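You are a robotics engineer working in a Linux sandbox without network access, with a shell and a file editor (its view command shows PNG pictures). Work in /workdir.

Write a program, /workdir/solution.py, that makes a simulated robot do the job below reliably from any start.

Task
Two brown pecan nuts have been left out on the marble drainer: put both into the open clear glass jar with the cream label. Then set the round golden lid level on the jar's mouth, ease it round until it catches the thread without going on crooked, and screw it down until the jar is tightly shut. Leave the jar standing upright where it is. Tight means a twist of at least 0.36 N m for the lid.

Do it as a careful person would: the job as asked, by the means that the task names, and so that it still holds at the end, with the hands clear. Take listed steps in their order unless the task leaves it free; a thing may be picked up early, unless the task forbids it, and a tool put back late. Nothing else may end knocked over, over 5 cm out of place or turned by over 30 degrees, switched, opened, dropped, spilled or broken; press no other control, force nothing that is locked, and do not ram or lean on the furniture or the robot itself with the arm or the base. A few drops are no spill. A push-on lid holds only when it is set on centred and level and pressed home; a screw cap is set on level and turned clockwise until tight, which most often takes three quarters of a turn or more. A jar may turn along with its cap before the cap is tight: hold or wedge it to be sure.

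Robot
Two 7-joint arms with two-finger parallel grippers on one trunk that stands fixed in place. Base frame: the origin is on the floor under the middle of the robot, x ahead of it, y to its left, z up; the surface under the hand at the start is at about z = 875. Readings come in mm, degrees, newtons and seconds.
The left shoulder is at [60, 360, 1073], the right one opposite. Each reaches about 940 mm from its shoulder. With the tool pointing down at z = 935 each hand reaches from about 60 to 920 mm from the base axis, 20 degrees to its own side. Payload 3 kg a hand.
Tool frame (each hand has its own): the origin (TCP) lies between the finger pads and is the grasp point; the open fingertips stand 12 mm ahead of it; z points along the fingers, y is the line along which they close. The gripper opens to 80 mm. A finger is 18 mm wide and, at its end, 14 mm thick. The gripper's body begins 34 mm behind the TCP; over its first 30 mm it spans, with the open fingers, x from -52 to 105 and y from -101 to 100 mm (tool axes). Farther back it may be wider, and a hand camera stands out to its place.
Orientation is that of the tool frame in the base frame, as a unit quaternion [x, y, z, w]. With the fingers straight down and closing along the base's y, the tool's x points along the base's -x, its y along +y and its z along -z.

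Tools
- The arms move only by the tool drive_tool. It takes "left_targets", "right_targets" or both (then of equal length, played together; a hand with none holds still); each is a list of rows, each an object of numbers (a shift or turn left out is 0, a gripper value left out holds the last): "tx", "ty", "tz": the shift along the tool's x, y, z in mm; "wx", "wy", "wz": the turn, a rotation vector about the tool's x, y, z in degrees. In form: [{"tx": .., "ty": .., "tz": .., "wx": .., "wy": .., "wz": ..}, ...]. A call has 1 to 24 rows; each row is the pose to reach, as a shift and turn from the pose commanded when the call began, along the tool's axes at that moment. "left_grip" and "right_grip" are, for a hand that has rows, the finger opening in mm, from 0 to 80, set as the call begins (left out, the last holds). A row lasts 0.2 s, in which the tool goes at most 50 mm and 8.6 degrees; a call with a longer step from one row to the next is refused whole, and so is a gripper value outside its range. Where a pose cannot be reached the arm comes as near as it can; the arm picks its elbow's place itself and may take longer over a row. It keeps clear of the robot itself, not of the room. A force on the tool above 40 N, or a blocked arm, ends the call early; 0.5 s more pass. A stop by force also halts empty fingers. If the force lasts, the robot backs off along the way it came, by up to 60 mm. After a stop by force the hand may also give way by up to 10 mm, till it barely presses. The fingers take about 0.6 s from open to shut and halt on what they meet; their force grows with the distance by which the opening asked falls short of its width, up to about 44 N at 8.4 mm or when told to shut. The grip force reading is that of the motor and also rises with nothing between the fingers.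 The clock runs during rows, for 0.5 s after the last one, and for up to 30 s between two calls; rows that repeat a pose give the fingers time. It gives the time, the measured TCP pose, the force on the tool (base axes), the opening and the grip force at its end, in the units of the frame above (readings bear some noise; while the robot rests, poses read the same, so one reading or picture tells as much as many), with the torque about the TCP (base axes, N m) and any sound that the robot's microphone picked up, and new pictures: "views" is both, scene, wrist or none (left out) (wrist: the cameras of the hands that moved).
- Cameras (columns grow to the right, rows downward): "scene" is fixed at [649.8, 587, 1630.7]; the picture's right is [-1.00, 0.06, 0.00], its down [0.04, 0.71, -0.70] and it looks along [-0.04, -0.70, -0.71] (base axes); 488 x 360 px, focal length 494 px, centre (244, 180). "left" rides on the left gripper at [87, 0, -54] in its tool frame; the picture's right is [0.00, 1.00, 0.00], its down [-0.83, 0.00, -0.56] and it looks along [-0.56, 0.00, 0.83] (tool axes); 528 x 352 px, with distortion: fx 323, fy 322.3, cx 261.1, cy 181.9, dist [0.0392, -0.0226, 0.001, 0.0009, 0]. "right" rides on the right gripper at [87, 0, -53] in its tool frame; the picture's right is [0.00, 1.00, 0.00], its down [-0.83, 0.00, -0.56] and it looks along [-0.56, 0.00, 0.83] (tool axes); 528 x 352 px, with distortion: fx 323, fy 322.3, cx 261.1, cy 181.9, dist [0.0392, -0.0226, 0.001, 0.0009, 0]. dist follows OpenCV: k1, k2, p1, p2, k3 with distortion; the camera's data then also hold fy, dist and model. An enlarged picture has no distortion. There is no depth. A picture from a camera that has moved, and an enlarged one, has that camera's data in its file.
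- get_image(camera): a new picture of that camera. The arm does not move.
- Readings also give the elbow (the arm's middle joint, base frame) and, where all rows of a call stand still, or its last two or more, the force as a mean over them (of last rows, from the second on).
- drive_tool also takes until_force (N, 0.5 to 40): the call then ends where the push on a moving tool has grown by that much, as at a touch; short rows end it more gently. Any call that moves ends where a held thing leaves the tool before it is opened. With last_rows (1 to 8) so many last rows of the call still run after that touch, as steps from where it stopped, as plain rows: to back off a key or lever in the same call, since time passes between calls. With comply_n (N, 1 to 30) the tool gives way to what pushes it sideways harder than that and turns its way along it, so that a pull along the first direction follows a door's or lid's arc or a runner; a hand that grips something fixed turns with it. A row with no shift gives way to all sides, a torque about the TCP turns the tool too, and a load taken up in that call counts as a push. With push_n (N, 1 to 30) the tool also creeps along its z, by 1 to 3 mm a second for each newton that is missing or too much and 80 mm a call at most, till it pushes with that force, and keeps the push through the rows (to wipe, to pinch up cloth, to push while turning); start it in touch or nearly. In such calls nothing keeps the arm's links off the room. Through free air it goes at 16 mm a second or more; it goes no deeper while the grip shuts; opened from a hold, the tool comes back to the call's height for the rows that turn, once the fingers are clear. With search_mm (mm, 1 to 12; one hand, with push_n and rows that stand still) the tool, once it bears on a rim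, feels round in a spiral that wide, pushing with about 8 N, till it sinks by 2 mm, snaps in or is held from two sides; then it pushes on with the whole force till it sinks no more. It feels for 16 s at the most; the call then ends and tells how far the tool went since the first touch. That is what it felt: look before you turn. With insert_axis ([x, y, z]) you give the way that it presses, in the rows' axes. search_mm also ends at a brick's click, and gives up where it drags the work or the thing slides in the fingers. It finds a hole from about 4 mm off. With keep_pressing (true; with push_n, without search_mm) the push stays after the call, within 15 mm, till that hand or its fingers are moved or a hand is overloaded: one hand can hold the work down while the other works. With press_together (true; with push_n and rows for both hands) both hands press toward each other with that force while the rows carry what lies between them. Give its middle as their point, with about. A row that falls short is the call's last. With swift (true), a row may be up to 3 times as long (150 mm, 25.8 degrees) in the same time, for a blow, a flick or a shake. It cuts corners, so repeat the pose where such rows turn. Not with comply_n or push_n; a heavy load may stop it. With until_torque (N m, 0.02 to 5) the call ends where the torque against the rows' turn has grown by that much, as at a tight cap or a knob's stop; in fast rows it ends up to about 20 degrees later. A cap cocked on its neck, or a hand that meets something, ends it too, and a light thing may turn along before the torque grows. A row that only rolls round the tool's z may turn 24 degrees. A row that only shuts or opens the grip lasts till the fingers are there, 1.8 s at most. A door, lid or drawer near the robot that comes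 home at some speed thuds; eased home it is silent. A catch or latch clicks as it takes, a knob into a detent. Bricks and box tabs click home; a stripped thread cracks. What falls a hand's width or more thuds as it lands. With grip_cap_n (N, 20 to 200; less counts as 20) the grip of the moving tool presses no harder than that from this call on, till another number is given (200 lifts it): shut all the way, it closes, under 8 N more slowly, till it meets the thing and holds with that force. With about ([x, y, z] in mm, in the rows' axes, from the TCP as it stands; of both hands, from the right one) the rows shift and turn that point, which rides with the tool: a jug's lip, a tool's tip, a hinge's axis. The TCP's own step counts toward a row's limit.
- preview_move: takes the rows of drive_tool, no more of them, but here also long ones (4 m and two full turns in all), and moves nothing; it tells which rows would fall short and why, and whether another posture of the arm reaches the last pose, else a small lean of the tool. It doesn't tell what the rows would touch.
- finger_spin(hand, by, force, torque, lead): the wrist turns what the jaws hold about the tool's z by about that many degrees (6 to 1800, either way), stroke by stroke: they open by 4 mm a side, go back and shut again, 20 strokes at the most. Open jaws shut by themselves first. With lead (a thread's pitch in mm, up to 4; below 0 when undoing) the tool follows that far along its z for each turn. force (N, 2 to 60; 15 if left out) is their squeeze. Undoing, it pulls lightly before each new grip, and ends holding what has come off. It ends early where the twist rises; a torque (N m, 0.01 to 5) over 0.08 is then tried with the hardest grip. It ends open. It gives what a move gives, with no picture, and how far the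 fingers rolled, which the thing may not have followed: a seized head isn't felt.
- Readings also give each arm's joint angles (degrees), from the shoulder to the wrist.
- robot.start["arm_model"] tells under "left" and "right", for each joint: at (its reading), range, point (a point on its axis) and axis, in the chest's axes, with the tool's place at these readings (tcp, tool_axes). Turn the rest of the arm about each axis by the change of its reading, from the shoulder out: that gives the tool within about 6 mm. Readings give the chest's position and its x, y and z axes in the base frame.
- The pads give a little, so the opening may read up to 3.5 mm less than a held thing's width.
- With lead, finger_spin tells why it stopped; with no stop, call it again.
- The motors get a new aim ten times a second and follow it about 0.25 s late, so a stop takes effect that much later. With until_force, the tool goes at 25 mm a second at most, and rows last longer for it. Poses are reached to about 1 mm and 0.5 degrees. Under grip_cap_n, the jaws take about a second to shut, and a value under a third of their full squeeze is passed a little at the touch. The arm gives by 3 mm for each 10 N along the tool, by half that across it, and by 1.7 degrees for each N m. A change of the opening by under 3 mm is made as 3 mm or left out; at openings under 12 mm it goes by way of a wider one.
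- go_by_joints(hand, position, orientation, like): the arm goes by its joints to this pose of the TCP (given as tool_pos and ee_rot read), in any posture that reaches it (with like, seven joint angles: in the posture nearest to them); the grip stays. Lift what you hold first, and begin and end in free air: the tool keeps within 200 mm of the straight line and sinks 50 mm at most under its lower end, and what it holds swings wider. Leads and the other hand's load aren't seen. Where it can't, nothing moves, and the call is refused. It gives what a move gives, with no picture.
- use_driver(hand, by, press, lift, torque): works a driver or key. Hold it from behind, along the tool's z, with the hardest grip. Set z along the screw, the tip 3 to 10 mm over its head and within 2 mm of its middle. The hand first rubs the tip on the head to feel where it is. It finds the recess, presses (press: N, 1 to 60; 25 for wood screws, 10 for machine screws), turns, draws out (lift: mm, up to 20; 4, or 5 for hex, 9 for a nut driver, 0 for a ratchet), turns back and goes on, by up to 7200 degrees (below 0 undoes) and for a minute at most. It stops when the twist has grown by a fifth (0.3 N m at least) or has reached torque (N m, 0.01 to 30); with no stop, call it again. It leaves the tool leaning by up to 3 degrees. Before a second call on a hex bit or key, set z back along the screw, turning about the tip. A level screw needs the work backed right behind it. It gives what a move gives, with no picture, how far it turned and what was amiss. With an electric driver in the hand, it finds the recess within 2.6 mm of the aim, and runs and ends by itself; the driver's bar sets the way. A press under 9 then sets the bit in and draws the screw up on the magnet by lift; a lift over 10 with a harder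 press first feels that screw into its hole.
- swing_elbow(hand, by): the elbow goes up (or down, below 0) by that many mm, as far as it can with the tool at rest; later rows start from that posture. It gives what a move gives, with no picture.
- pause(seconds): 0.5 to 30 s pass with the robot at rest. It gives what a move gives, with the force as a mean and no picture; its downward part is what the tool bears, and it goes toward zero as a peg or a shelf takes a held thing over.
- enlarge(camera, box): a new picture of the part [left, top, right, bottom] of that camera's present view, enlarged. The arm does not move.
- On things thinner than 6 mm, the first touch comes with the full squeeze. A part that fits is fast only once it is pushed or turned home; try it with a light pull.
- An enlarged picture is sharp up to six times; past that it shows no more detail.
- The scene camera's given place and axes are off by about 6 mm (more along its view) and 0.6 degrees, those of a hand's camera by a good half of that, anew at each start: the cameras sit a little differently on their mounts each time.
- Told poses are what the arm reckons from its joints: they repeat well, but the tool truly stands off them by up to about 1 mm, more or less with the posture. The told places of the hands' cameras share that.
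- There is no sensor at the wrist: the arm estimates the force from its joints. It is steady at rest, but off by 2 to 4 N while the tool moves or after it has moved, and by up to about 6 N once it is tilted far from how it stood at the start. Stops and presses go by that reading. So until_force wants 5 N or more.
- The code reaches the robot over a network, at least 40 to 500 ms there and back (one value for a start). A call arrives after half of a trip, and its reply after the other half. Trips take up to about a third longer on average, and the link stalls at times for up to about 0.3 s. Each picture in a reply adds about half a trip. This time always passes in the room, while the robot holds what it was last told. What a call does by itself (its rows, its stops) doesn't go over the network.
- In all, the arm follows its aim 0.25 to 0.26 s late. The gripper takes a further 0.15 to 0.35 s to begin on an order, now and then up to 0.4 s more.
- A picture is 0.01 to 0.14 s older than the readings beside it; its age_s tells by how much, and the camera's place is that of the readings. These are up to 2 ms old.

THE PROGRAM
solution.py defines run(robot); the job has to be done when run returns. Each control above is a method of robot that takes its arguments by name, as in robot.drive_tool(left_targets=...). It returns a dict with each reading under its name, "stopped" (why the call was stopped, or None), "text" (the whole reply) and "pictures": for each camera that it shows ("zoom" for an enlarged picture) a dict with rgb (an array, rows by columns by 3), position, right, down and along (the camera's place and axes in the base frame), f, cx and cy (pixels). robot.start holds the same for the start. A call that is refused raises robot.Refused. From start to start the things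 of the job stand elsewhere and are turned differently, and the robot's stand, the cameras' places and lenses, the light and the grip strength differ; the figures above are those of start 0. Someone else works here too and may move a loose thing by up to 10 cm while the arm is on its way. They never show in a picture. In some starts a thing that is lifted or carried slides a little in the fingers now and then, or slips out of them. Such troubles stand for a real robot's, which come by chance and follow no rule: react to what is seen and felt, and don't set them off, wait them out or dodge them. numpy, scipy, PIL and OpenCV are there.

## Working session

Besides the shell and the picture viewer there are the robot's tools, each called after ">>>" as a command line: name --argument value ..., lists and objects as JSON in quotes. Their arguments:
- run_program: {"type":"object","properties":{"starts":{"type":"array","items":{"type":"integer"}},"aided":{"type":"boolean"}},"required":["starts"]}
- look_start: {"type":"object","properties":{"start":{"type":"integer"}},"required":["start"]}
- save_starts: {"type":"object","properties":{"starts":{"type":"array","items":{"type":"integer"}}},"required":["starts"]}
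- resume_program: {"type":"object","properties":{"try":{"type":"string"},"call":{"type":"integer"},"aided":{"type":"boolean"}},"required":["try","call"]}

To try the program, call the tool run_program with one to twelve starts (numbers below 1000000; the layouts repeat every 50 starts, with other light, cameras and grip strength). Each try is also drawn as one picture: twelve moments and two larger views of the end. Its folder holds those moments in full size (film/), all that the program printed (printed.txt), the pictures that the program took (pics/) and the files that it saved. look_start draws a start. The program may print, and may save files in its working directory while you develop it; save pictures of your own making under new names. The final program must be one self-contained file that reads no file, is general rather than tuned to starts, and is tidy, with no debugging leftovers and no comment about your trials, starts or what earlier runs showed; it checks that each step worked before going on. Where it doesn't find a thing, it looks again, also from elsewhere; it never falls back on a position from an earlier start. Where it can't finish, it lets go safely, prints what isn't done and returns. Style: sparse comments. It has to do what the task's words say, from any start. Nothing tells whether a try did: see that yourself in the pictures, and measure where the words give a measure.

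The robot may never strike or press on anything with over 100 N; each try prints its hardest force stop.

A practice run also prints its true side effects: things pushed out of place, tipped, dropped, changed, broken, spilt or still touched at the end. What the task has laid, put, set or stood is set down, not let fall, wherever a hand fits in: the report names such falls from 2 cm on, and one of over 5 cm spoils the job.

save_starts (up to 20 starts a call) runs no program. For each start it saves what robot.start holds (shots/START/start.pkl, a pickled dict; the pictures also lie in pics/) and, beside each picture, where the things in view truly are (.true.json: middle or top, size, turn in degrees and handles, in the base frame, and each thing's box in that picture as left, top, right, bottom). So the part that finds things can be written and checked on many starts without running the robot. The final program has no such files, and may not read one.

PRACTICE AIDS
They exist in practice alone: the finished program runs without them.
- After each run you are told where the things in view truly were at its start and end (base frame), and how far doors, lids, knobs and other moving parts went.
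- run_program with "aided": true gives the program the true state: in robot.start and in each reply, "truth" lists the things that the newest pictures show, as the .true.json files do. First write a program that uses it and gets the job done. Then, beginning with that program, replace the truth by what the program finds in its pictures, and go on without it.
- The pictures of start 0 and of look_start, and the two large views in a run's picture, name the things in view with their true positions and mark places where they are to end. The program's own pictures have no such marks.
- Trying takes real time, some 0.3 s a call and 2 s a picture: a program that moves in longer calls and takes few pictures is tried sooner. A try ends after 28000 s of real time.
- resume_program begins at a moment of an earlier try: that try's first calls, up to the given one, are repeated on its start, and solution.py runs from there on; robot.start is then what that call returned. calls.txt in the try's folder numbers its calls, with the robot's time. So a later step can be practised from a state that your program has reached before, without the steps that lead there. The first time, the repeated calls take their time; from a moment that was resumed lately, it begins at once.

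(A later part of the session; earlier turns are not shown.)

View /tmp/m_scene0.png

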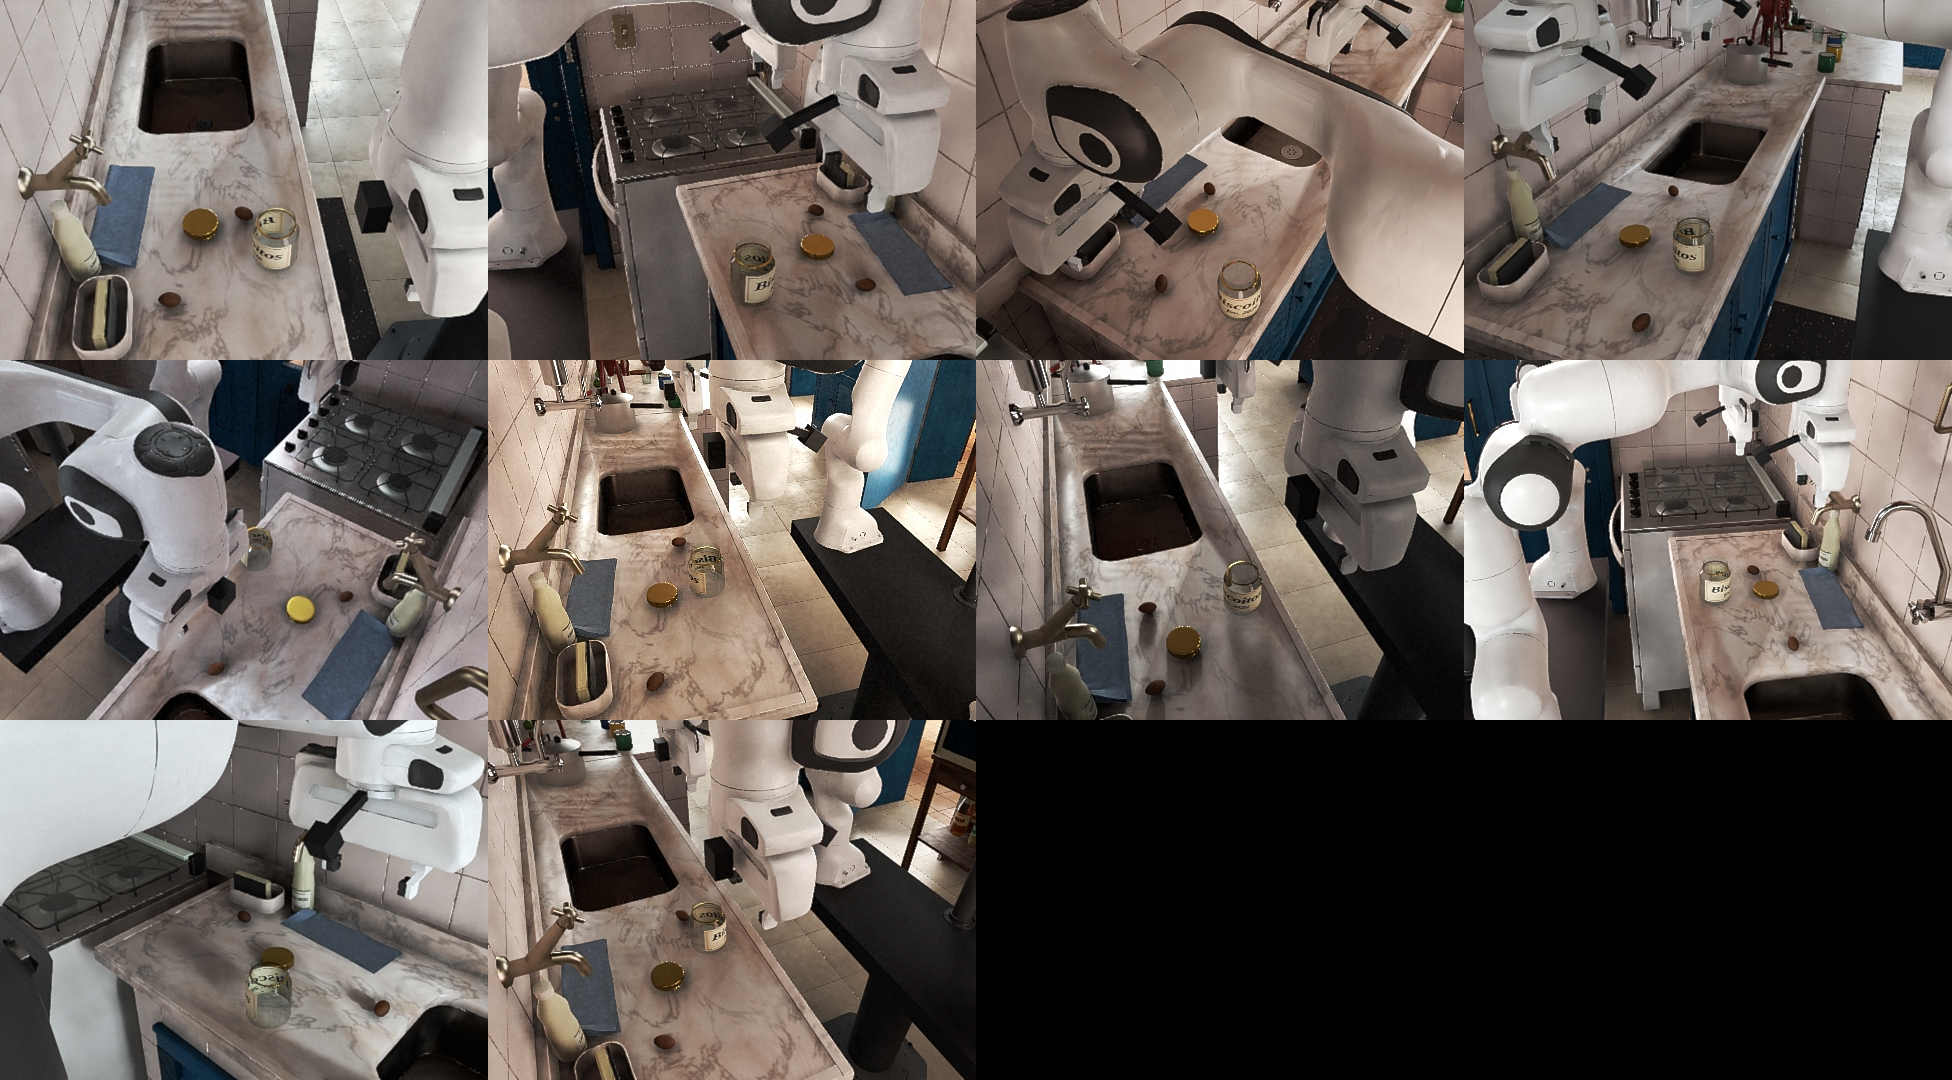

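View /tmp/m_scene1.png

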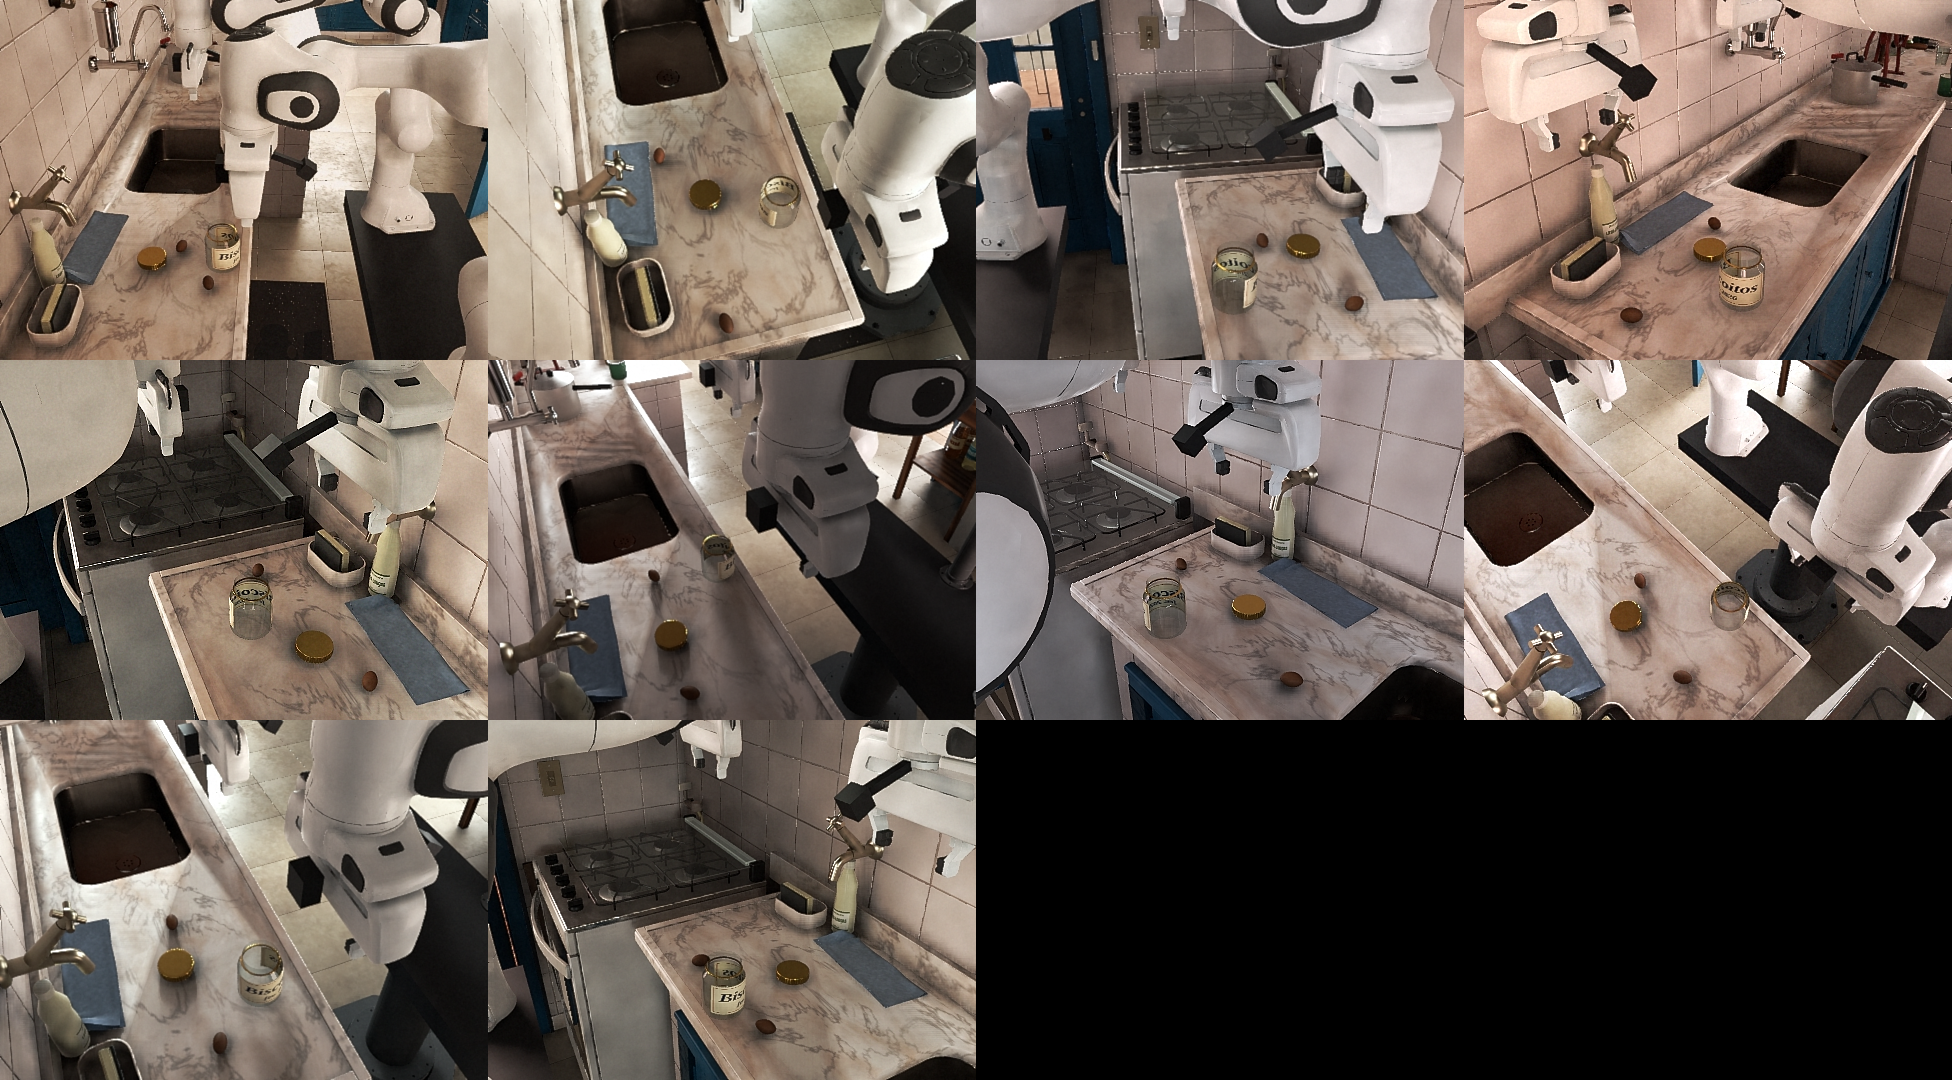

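View /tmp/m_left0.png

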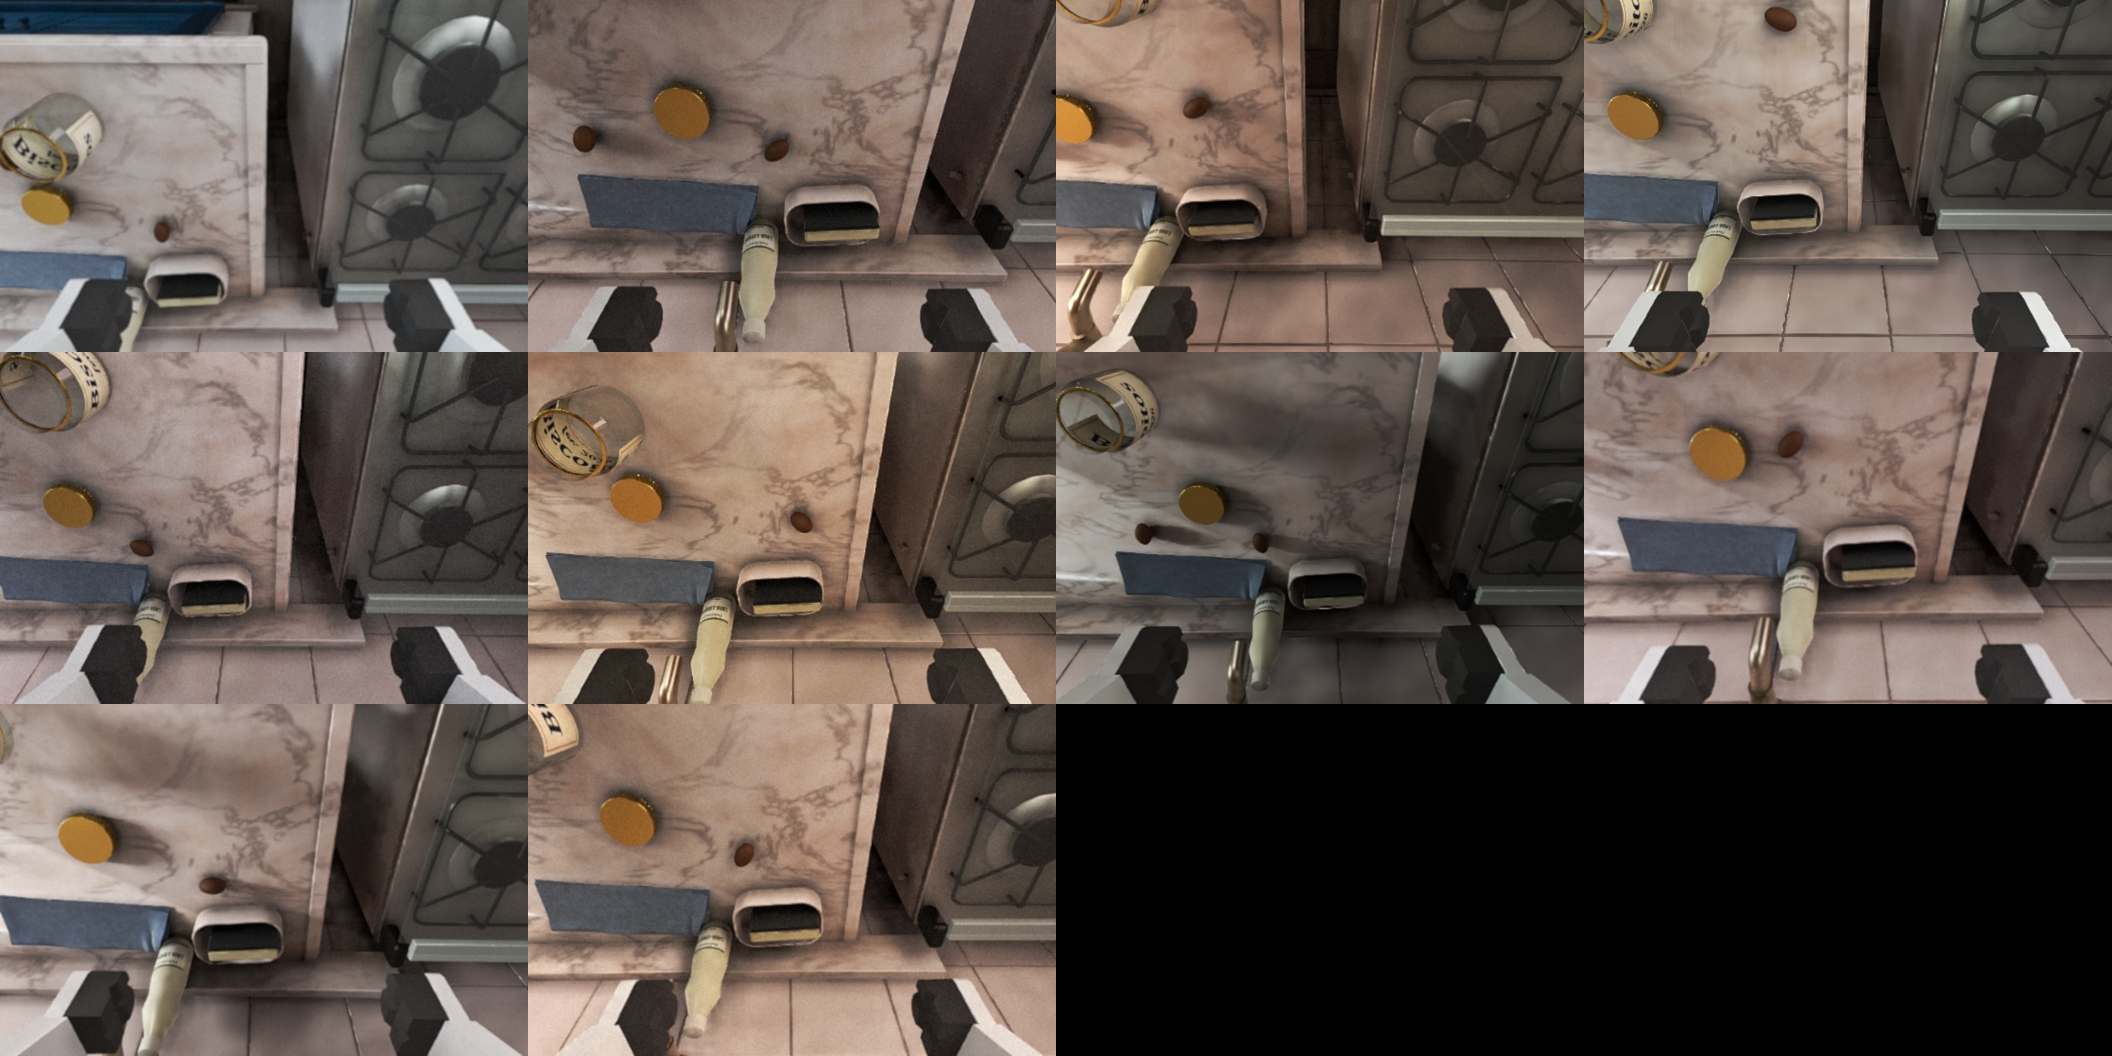

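View /tmp/m_right1.png

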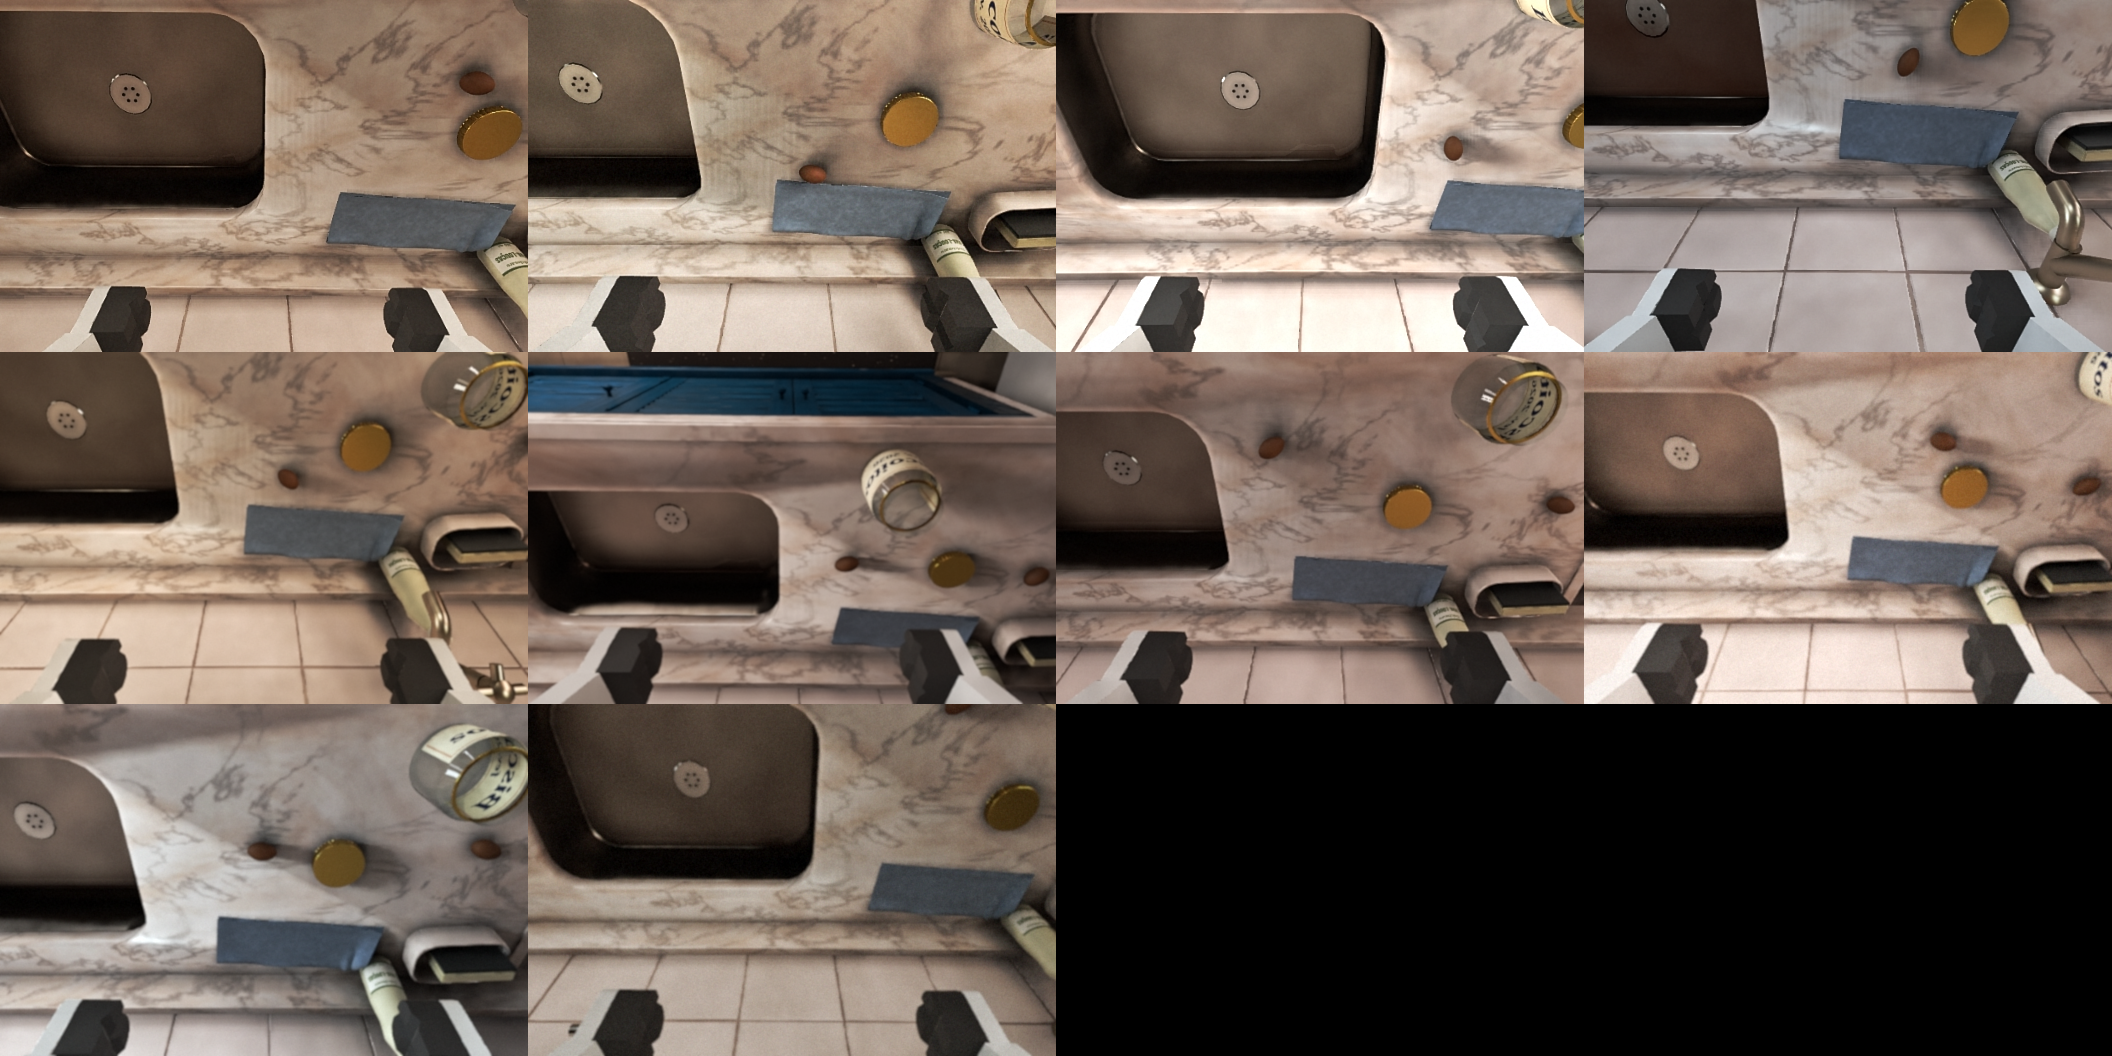

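```bash
cd /workdir; mkdir -p dev; cat > dev/base.py <<'E'
import numpy as np, cv2, pickle
from scipy.spatial.transform import Rotation as Rot

DOWN = np.diag([-1.0, 1.0, -1.0])
def rz(a): return Rot.from_euler('z', a, degrees=True).as_matrix()
def ry(a): return Rot.from_euler('y', a, degrees=True).as_matrix()
def rx(a): return Rot.from_euler('x', a, degrees=True).as_matrix()

class Bot:
    def __init__(s, robot):
        s.robot = robot; s.last = robot.start; s.n = 0
    def pose(s, h):
        return np.array(s.last[h+'_tool_pos'], float), Rot.from_quat(s.last[h+'_ee_rot']).as_matrix()
    def call(s, name, **kw):
        r = getattr(s.robot, name)(**kw)
        if 'left_tool_pos' in r: s.last = r
        return r
    def rows(s, h, p, R, step=45, turn=8):
        p0, R0 = s.pose(h)
        d = R0.T @ (np.asarray(p, float) - p0)
        w = Rot.from_matrix(R0.T @ R).as_rotvec(degrees=True)
        n = max(1, int(np.ceil(max(np.linalg.norm(d)/step, np.linalg.norm(w)/turn))))
        return [dict(zip(('tx','ty','tz','wx','wy','wz'), map(float, np.r_[d, w]*k/n))) for k in range(1, n+1)]
    def move(s, h, p, R=None, grip=None, step=45, turn=8, **kw):
        if R is None: R = s.pose(h)[1]
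        while True:
            rows = s.rows(h, p, R, step, turn)
            a = {h+'_targets': rows[:24]}
            if grip is not None: a[h+'_grip'] = grip
            r = s.call('drive_tool', **a, **kw)
            if r['stopped'] or len(rows) <= 24: return r
    def grip(s, h, w, **kw):
        return s.call('drive_tool', **{h+'_targets': [{}], h+'_grip': w}, **kw)
    def show(s, tag, h):
        r = s.last
        print(tag, 't', r['time'], 'pos', r[h+'_tool_pos'], 'rot', np.round(Rot.from_matrix(s.pose(h)[1]@DOWN.T).as_rotvec(degrees=True),2), 'F', r[h+'_force'], 'T', r[h+'_wrist_torque'], 'w', r[h+'_grip_width'], r[h+'_finger_force'], 'J', r[h+'_joint angles'], 'stop', r['stopped'])
def truth(r, name):
    out = []
    def walk(x):
        if isinstance(x, dict):
            if x.get('name') == name: out.append(x)
            else:
                for v in x.values(): walk(v)
        elif isinstance(x, list):
            for v in x: walk(v)
    walk(r.get('truth'))
    return out
E
cat > dev/e1.py <<'E'
def run(robot):
    b = Bot(robot)
    print(robot.start['truth'])
    J = np.array(truth(robot.start, 'biscuit jar')[0]['centre'])
    h = 'left'
    r = b.move(h, [J[0]-60, J[1], 1080], DOWN, views='wrist'); b.show('a', h)
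    print(r['text'])
    r = b.move(h, [J[0]+20, J[1], 1040], DOWN, views='wrist'); b.show('a', h)
    r = b.move(h, [J[0]-60, J[1], 1080], DOWN)
    # side view: camera looks horizontally from +y
    R = rz(-90) @ ry(-50) @ DOWN
    r = b.move(h, [J[0], J[1]+200, 1120], rz(-90)@DOWN); b.show('b', h)
    r = b.move(h, [J[0], J[1]+130, 1040], R, views='both'); b.show('b', h)
    z = robot.enlarge(camera='left', box=[150, 100, 390, 340]); print(z['text'], {k:v for k,v in z['pictures']['zoom'].items() if k!='rgb'}, z['pictures']['zoom']['rgb'].shape)
    r = b.move(h, [J[0], J[1]+130, 1010], R, views='wrist'); b.show('b', h)
    # fingers seen from the other hand
    r = b.move(h, [J[0], 60, 1100], DOWN, grip=22); b.show('c', h)
    print(r['text'])
    r = robot.get_image(camera='scene'); print(r.keys())
E
cat dev/base.py dev/e1.py > solution.py
```

```text
(no output)
```

>>> run_program --starts '[1]' --aided true

```text
start 1: the program ran to its end; ended at 13 s after 9 calls; force stops 0; side effects: none; picture: runs/002_start1/film.png
truly, at the start (base frame, mm): pecan nut middle [685.0, -153.0, 887.0], turned 162.0 degrees; biscuit jar middle [480.0, -100.0, 930.0], turned 84.0 degrees; pecan nut middle [701.0, 97.0, 887.0], turned -50.0 degrees; lid middle [650.0, -20.0, 882.0], turned -90.0 degrees; dish sponge middle [798.0, 185.0, 913.0]; dish soap bottle middle [854.0, 71.0, 967.0], turned -80.0 degrees; sponge caddy middle [805.0, 175.0, 896.0], turned -86.0 degrees; blue sink cloth middle [805.0, -66.0, 877.0], its own corners [[766.0, 69.0, 876.0], [746.0, -190.0, 876.0], [750.0, -191.0, 878.0], [776.0, 65.0, 881.0]], 51% lying open
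truly, at the end (base frame, mm): pecan nut middle [685.0, -153.0, 887.0], turned 162.0 degrees; biscuit jar middle [480.0, -100.0, 930.0], turned 84.0 degrees; pecan nut middle [701.0, 97.0, 887.0], turned -50.0 degrees; lid middle [650.0, -20.0, 882.0], turned -90.0 degrees; dish sponge middle [798.0, 185.0, 913.0]; dish soap bottle middle [854.0, 71.0, 967.0], turned -80.0 degrees; sponge caddy middle [805.0, 175.0, 896.0], turned -86.0 degrees; blue sink cloth middle [805.0, -66.0, 877.0], its own corners [[766.0, 69.0, 876.0], [746.0, -190.0, 876.0], [750.0, -191.0, 878.0], [776.0, 65.0, 881.0]], 51% lying open
, 109.7, -2.4, 64.4, 53.7]
left_elbow: [138.1, 274.9, 1379.0]
right_tool_pos: [513.6, -327.1, 1255.4]
right_ee_rot: [0.0, 1.0, 0.001, 0.0]
right_force: [-1.3, 0.6, 0.0]
right_wrist_torque: [-0.05, -0.09, 0.06]
right_grip_width: 80.1
right_finger_force: 0.1
right_joint angles: [-1.5, -18.4, 4.6, 111.2, 1.5, 87.1, 2.8]
right_elbow: [39.1, -353.0, 1399.0]
left joints allow a turn about the tool's z of: [260.0, -60.0]
chest position: [0.1, 0.2, 1072.8]
chest axes: [[1.0, 0.0, 0.0], [0.0, 1.0, -0.0003], [0.0, 0.0003, 1.0]]
a t 3.0 pos [500.4, -100.1, 1040.3] rot [ 0.    0.11 -0.11] F [0.3, -0.2, -0.6] T [-0.08, 0.17, -0.07] w 80.1 0.0 J [31.8, 17.5, 16.1, 100.6, -5.2, 62.8, 49.6] stop None
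b t 6.9 pos [479.9, 100.1, 1119.8] rot [ -0.38   0.13 -90.16] F [0.0, -0.3, 0.2] T [-0.04, -0.15, -0.17] w 80.1 0.1 J [25.5, -11.1, 5.7, 123.7, 1.5, 67.5, -59.6] stop None
b t 8.9 pos [480.8, 29.3, 1039.6] rot [-39.07 -39.07 -83.88] F [0.1, -1.1, -0.6] T [-0.11, 0.13, -0.11] w 80.1 0.1 J [34.7, -5.6, -4.8, 137.7, 71.2, 44.1, -113.3] stop None
1.48 times; it has an f, cx and cy of its own {'position': array([ 480.2,  126.4, 1007.1]), 'right': array([ 1.    , -0.0038, -0.    ]), 'down': array([-4.000e-04, -1.036e-01,  9.946e-01]), 'along': array([-0.0038, -0.9946, -0.1037]), 'f': 478.8, 'cx': 251.1, 'cy': 121.4, 'age_s': 0.029} (354, 528, 3)
b t 9.8 pos [480.2, 30.3, 1010.0] rot [-38.76 -39.28 -83.39] F [-0.4, -0.3, 0.9] T [0.14, 0.01, 0.17] w 80.1 0.1 J [34.8, -2.6, -4.6, 138.4, 75.4, 42.7, -118.1] stop None
c t 13.0 pos [479.9, 60.0, 1100.2] rot [0.23 0.23 0.  ] F [0.7, -0.6, 1.2] T [0.07, 0.1, -0.22] w 22.0 0.2 J [17.3, -6.7, 17.6, 121.6, 2.2, 65.1, 33.9] stop None
time: 13.0
left_tool_pos: [479.9, 60.0, 1100.2]
left_ee_rot: [0.0, 1.0, 0.002, -0.002]
left_force: [0.7, -0.6, 1.2]
left_wrist_torque: [0.07, 0.1, -0.22]
left_grip_width: 22.0
left_finger_force: 0.2
left_joint angles: [17.3, -6.7, 17.6, 121.6, 2.2, 65.1, 33.9]
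left_elbow: [91.9, 324.0, 1396.0]
right_tool_pos: [513.5, -327.3, 1255.4]
right_ee_rot: [0.0, 1.0, 0.001, 0.0]
right_force: [0.5, -0.5, -0.1]
right_wrist_torque: [0.31, 0.21, 0.13]
right_grip_width: 80.1
right_finger_force: 0.1
right_joint angles: [-1.5, -18.4, 4.6, 111.2, 1.5, 87.1, 2.8]
right_elbow: [39.0, -353.1, 1398.8]
left joints allow a turn about the tool's z of: [240.0, -80.0]
chest position: [-0.0, 0.0, 1072.8]
chest axes: [[1.0, 0.0, 0.0001], [0.0, 1.0, -0.0001], [-0.0001, 0.0001, 1.0]]
dict_keys(['stopped', 'text', 'taken', 'truth', 'pictures'])
```

```bash
cd /workdir; ls runs/002_start1 runs/002_start1/pics; head -c 1500 runs/002_start1/printed.txt; cat runs/002_start1/calls.txt | cut -c1-200
cat > dev/mont.py <<'E'
import sys
from PIL import Image
out=sys.argv[1]; cols=int(sys.argv[2]); sc=float(sys.argv[3]); fs=sys.argv[4:]
ims=[Image.open(f).convert('RGB') for f in fs]
w=int(max(i.size[0] for i in ims)*sc); h=int(max(i.size[1] for i in ims)*sc)
M=Image.new('RGB',(w*cols,h*((len(ims)+cols-1)//cols)))
for k,i in enumerate(ims): M.paste(i.resize((int(i.size[0]*sc),int(i.size[1]*sc)),Image.LANCZOS),((k%cols)*w,(k//cols)*h))
M.save(out)
E
python3 dev/mont.py /tmp/a.png 3 1.2 $(ls runs/002_start1/pics/*.png | grep -v 000_)
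```

```text
runs/002_start1:
calls.txt
film
film.png
pics
printed.txt
solution.py

runs/002_start1/pics:
000_left.json
000_left.png
000_right.json
000_right.png
000_scene.json
000_scene.png
001_left.json
001_left.png
002_left.json
002_left.png
006_left.json
006_left.png
006_scene.json
006_scene.png
007_zoom.json
007_zoom.png
008_left.json
008_left.png
010_scene.json
010_scene.png
[{'name': 'pecan nut', 'centre': [685.0, -153.0, 887.0], 'size': [40.0, 22.0, 25.0], 'yaw': 162.0, 'tilt': 0, 'foot_top_z': [875.0, 900.0]}, {'name': 'biscuit jar', 'centre': [480.0, -100.0, 930.0], 'size': [80.0, 80.0, 108.0], 'yaw': 84.0, 'tilt': 2, 'foot_top_z': [875.0, 985.0]}, {'name': 'pecan nut', 'centre': [701.0, 97.0, 887.0], 'size': [40.0, 22.0, 25.0], 'yaw': -50.0, 'tilt': 0, 'foot_top_z': [875.0, 900.0]}, {'name': 'lid', 'centre': [650.0, -20.0, 882.0], 'size': [68.0, 68.0, 15.0], 'yaw': -90.0, 'tilt': 0, 'foot_top_z': [875.0, 890.0]}, {'name': 'dish sponge', 'centre': [798.0, 185.0, 913.0], 'corners': [[813.0, 137.0, 892.0], [807.0, 234.0, 892.0], [782.0, 233.0, 945.0], [789.0, 135.0, 945.0]], 'top_z': 947.0}, {'name': 'dish soap bottle', 'centre': [854.0, 71.0, 967.0], 'size': [52.0, 52.0, 183.0], 'yaw': -80.0, 'tilt': 1, 'foot_top_z': [875.0, 1059.0]}, {'name': 'sponge caddy', 'centre': [805.0, 175.0, 896.0], 'size': [135.0, 85.0, 42.0], 'yaw': -86.0, 'tilt': 0, 'foot_top_z': [875.0, 917.0]}, {'name': 'blue sink cloth', 'centre': [805.0, -66.0, 877.0], 'corners': [[859.0, 46.0, 876.0], [766.0, 69.0, 876.0], [746.0, -190.0, 876.0], [846.0, -199.0, 876.0]], 'top_z': 896.0, 'own_corners': [[766.0, 69.0, 876.0], [746.0, -190.0, 876.0], [750.0, -191.0, 878.0], [776.0, 65.0, 881.0]], 'lies_open': 0.51}]
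a t 2.0 pos [420.0, -100.5, 1079.6] rot [ 0.11 -0.11  0.11] F [0.8, -1.2, 0.3] T [0.13, 0.19, -0.01] w 80.1 0.0 J [34.1, 6.3, 18.6, 109.7, -2.4, 64.4, 53.7] stop None1 2.0 s drive_tool
2 3.0 s drive_tool
3 4.0 s drive_tool
4 6.9 s drive_tool
5 8.9 s drive_tool
6 9.0 s enlarge
7 9.8 s drive_tool
8 13.0 s drive_tool
9 13.0 s get_image
```

View /tmp/a.png

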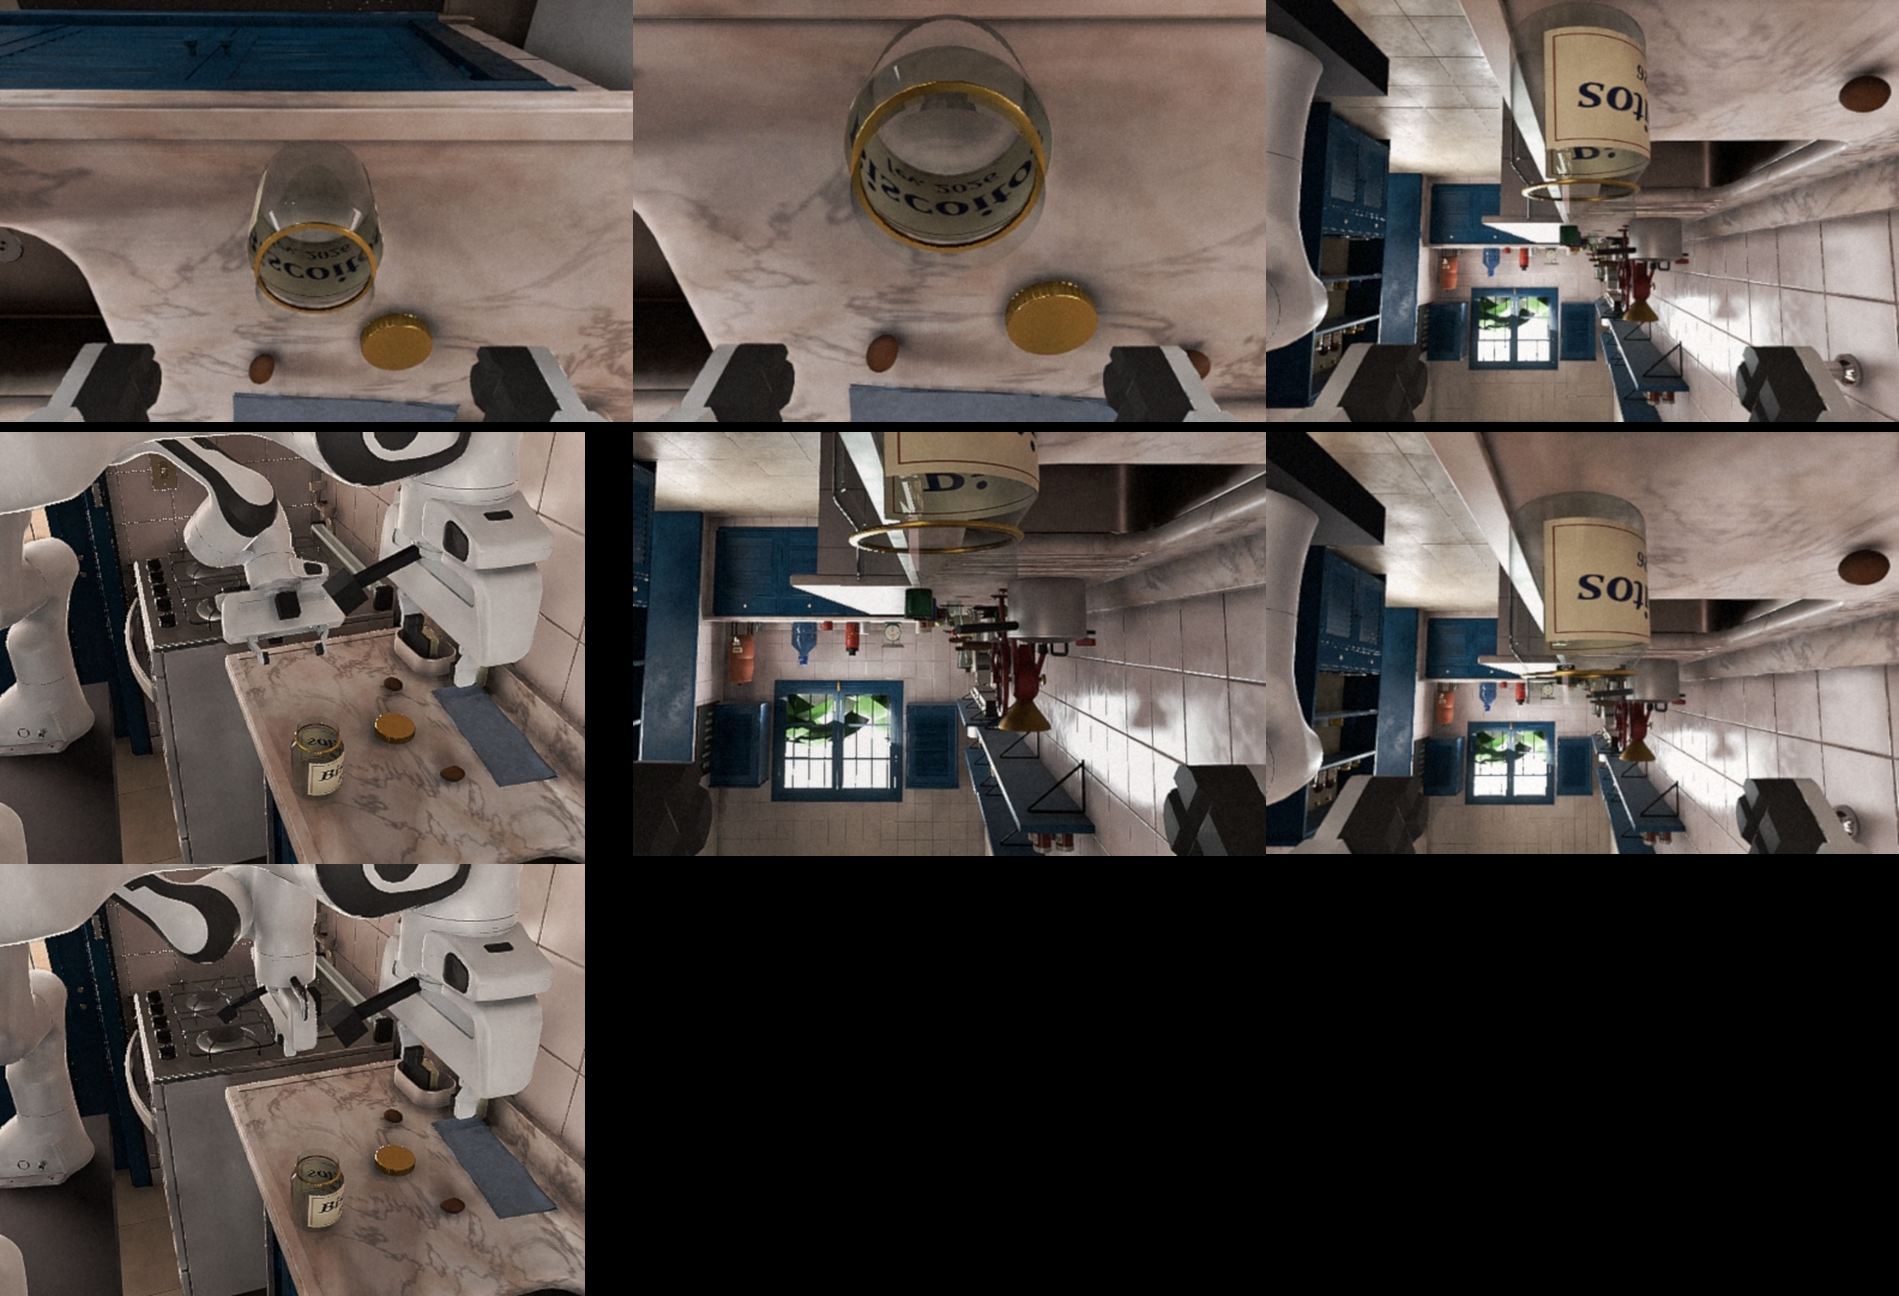

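```bash
cd /workdir; python3 - <<'E'
import json,pickle,os,numpy as np
for s in range(20):
    T={}
    for c in ['scene','left','right']:
        for x in json.load(open(f'shots/{s}/pics/000_{c}.true.json'))['things']:
            T.setdefault(x['name'],[]).append(x)
    if 'spare wall tap' in T: o=np.array(T['spare wall tap'][0]['centre'][:2])-[139,76]
    elif 'lid' in T: o=np.array(T['lid'][0]['centre'][:2])
    elif 'dish sponge' in T: o=np.array(T['dish sponge'][0]['centre'][:2])-[148,205]
    else: o=np.array([650,-20])
    j=T['biscuit jar'][0]
    nuts=sorted({tuple(np.array(n['centre'][:2])-o) for n in T['pecan nut']})
    print(s,o,'jar',np.array(j['centre'][:2])-o,'tilt',j['tilt'],j['foot_top_z'],'nuts',[tuple(map(int,n)) for n in nuts], 'jar-nut',[int(np.hypot(*(np.array(n)+o-j['centre'][:2]))) for n in nuts])
E
python3 - <<'E'
from PIL import Image
a=Image.open('/workdir/runs/002_start1/pics/008_left.png').crop((170,30,360,230)).rotate(180).resize((760,800),Image.LANCZOS)
b=Image.open('/workdir/runs/002_start1/pics/002_left.png').crop((160,0,370,230)).resize((735,805),Image.LANCZOS)
M=Image.new('RGB',(1500,805));M.paste(a,(0,0));M.paste(b,(760,0));M.save('/tmp/a.png')
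E
```

```text
0 [700. -20.] jar [-135.   79.] tilt 0 [875.0, 983.0] nuts [(-85, -16), (52, 164)] jar-nut [107, 205]
1 [650. -20.] jar [-170.  -80.] tilt 2 [875.0, 985.0] nuts [(35, -133), (51, 117)] jar-nut [211, 296]
2 [650. -20.] jar [-171.  135.] tilt 2 [874.0, 986.0] nuts [(-21, 182), (41, -92)] jar-nut [157, 310]
3 [650. -70.] jar [-151.   36.] tilt 0 [875.0, 983.0] nuts [(-128, 222), (-6, -197)] jar-nut [187, 274]
4 [700. -20.] jar [-170.   64.] tilt 1 [874.0, 985.0] nuts [(-79, -227), (73, 91)] jar-nut [304, 244]
5 [650. -70.] jar [-105.   -6.] tilt 0 [875.0, 983.0] nuts [(-65, -188), (35, 226)] jar-nut [186, 270]
6 [650. -20.] jar [-147.  -66.] tilt 0 [875.0, 983.0] nuts [(53, -104), (72, 83)] jar-nut [203, 264]
7 [600.  30.] jar [-138.   -4.] tilt 0 [875.0, 983.0] nuts [(-13, 92), (6, -220)] jar-nut [157, 259]
8 [650. -20.] jar [-132.  -87.] tilt 0 [875.0, 983.0] nuts [(6, -236), (70, 159)] jar-nut [203, 318]
9 [700. -20.] jar [-116.  -62.] tilt 0 [875.0, 983.0] nuts [(-87, -164), (50, 148)] jar-nut [106, 267]
10 [700.  30.] jar [-169.    0.] tilt 1 [875.0, 984.0] nuts [(-144, 79), (-65, -41)] jar-nut [82, 111]
11 [650. -20.] jar [-139.   75.] tilt 0 [875.0, 983.0] nuts [(21, 275), (79, -119)] jar-nut [256, 291]
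12 [650 -20] jar [-120.  -74.] tilt 1 [874.0, 985.0] nuts [(-30, 76), (84, -130)] jar-nut [174, 211]
13 [600. -70.] jar [-124.   88.] tilt 0 [875.0, 983.0] nuts [(6, 240), (42, -85)] jar-nut [200, 239]
14 [650.  30.] jar [-84.  98.] tilt 0 [875.0, 983.0] nuts [(-10, 239), (47, -107)] jar-nut [159, 243]
15 [650. -70.] jar [-164. -128.] tilt 0 [875.0, 983.0] nuts [(-14, -172), (8, 137)] jar-nut [156, 315]
16 [700. -20.] jar [-158.   70.] tilt 0 [875.0, 983.0] nuts [(-93, -193), (-6, 218)] jar-nut [270, 212]
17 [700. -20.] jar [-169.  146.] tilt 0 [875.0, 983.0] nuts [(-74, -45), (-5, 183)] jar-nut [213, 168]
18 [650. -20.] jar [-129.  104.] tilt 0 [875.0, 983.0] nuts [(-24, 184), (-22, -102)] jar-nut [132, 232]
19 [650. -20.] jar [-172.  -22.] tilt 2 [874.0, 986.0] nuts [(-152, 123), (-137, -116)] jar-nut [146, 100]
```

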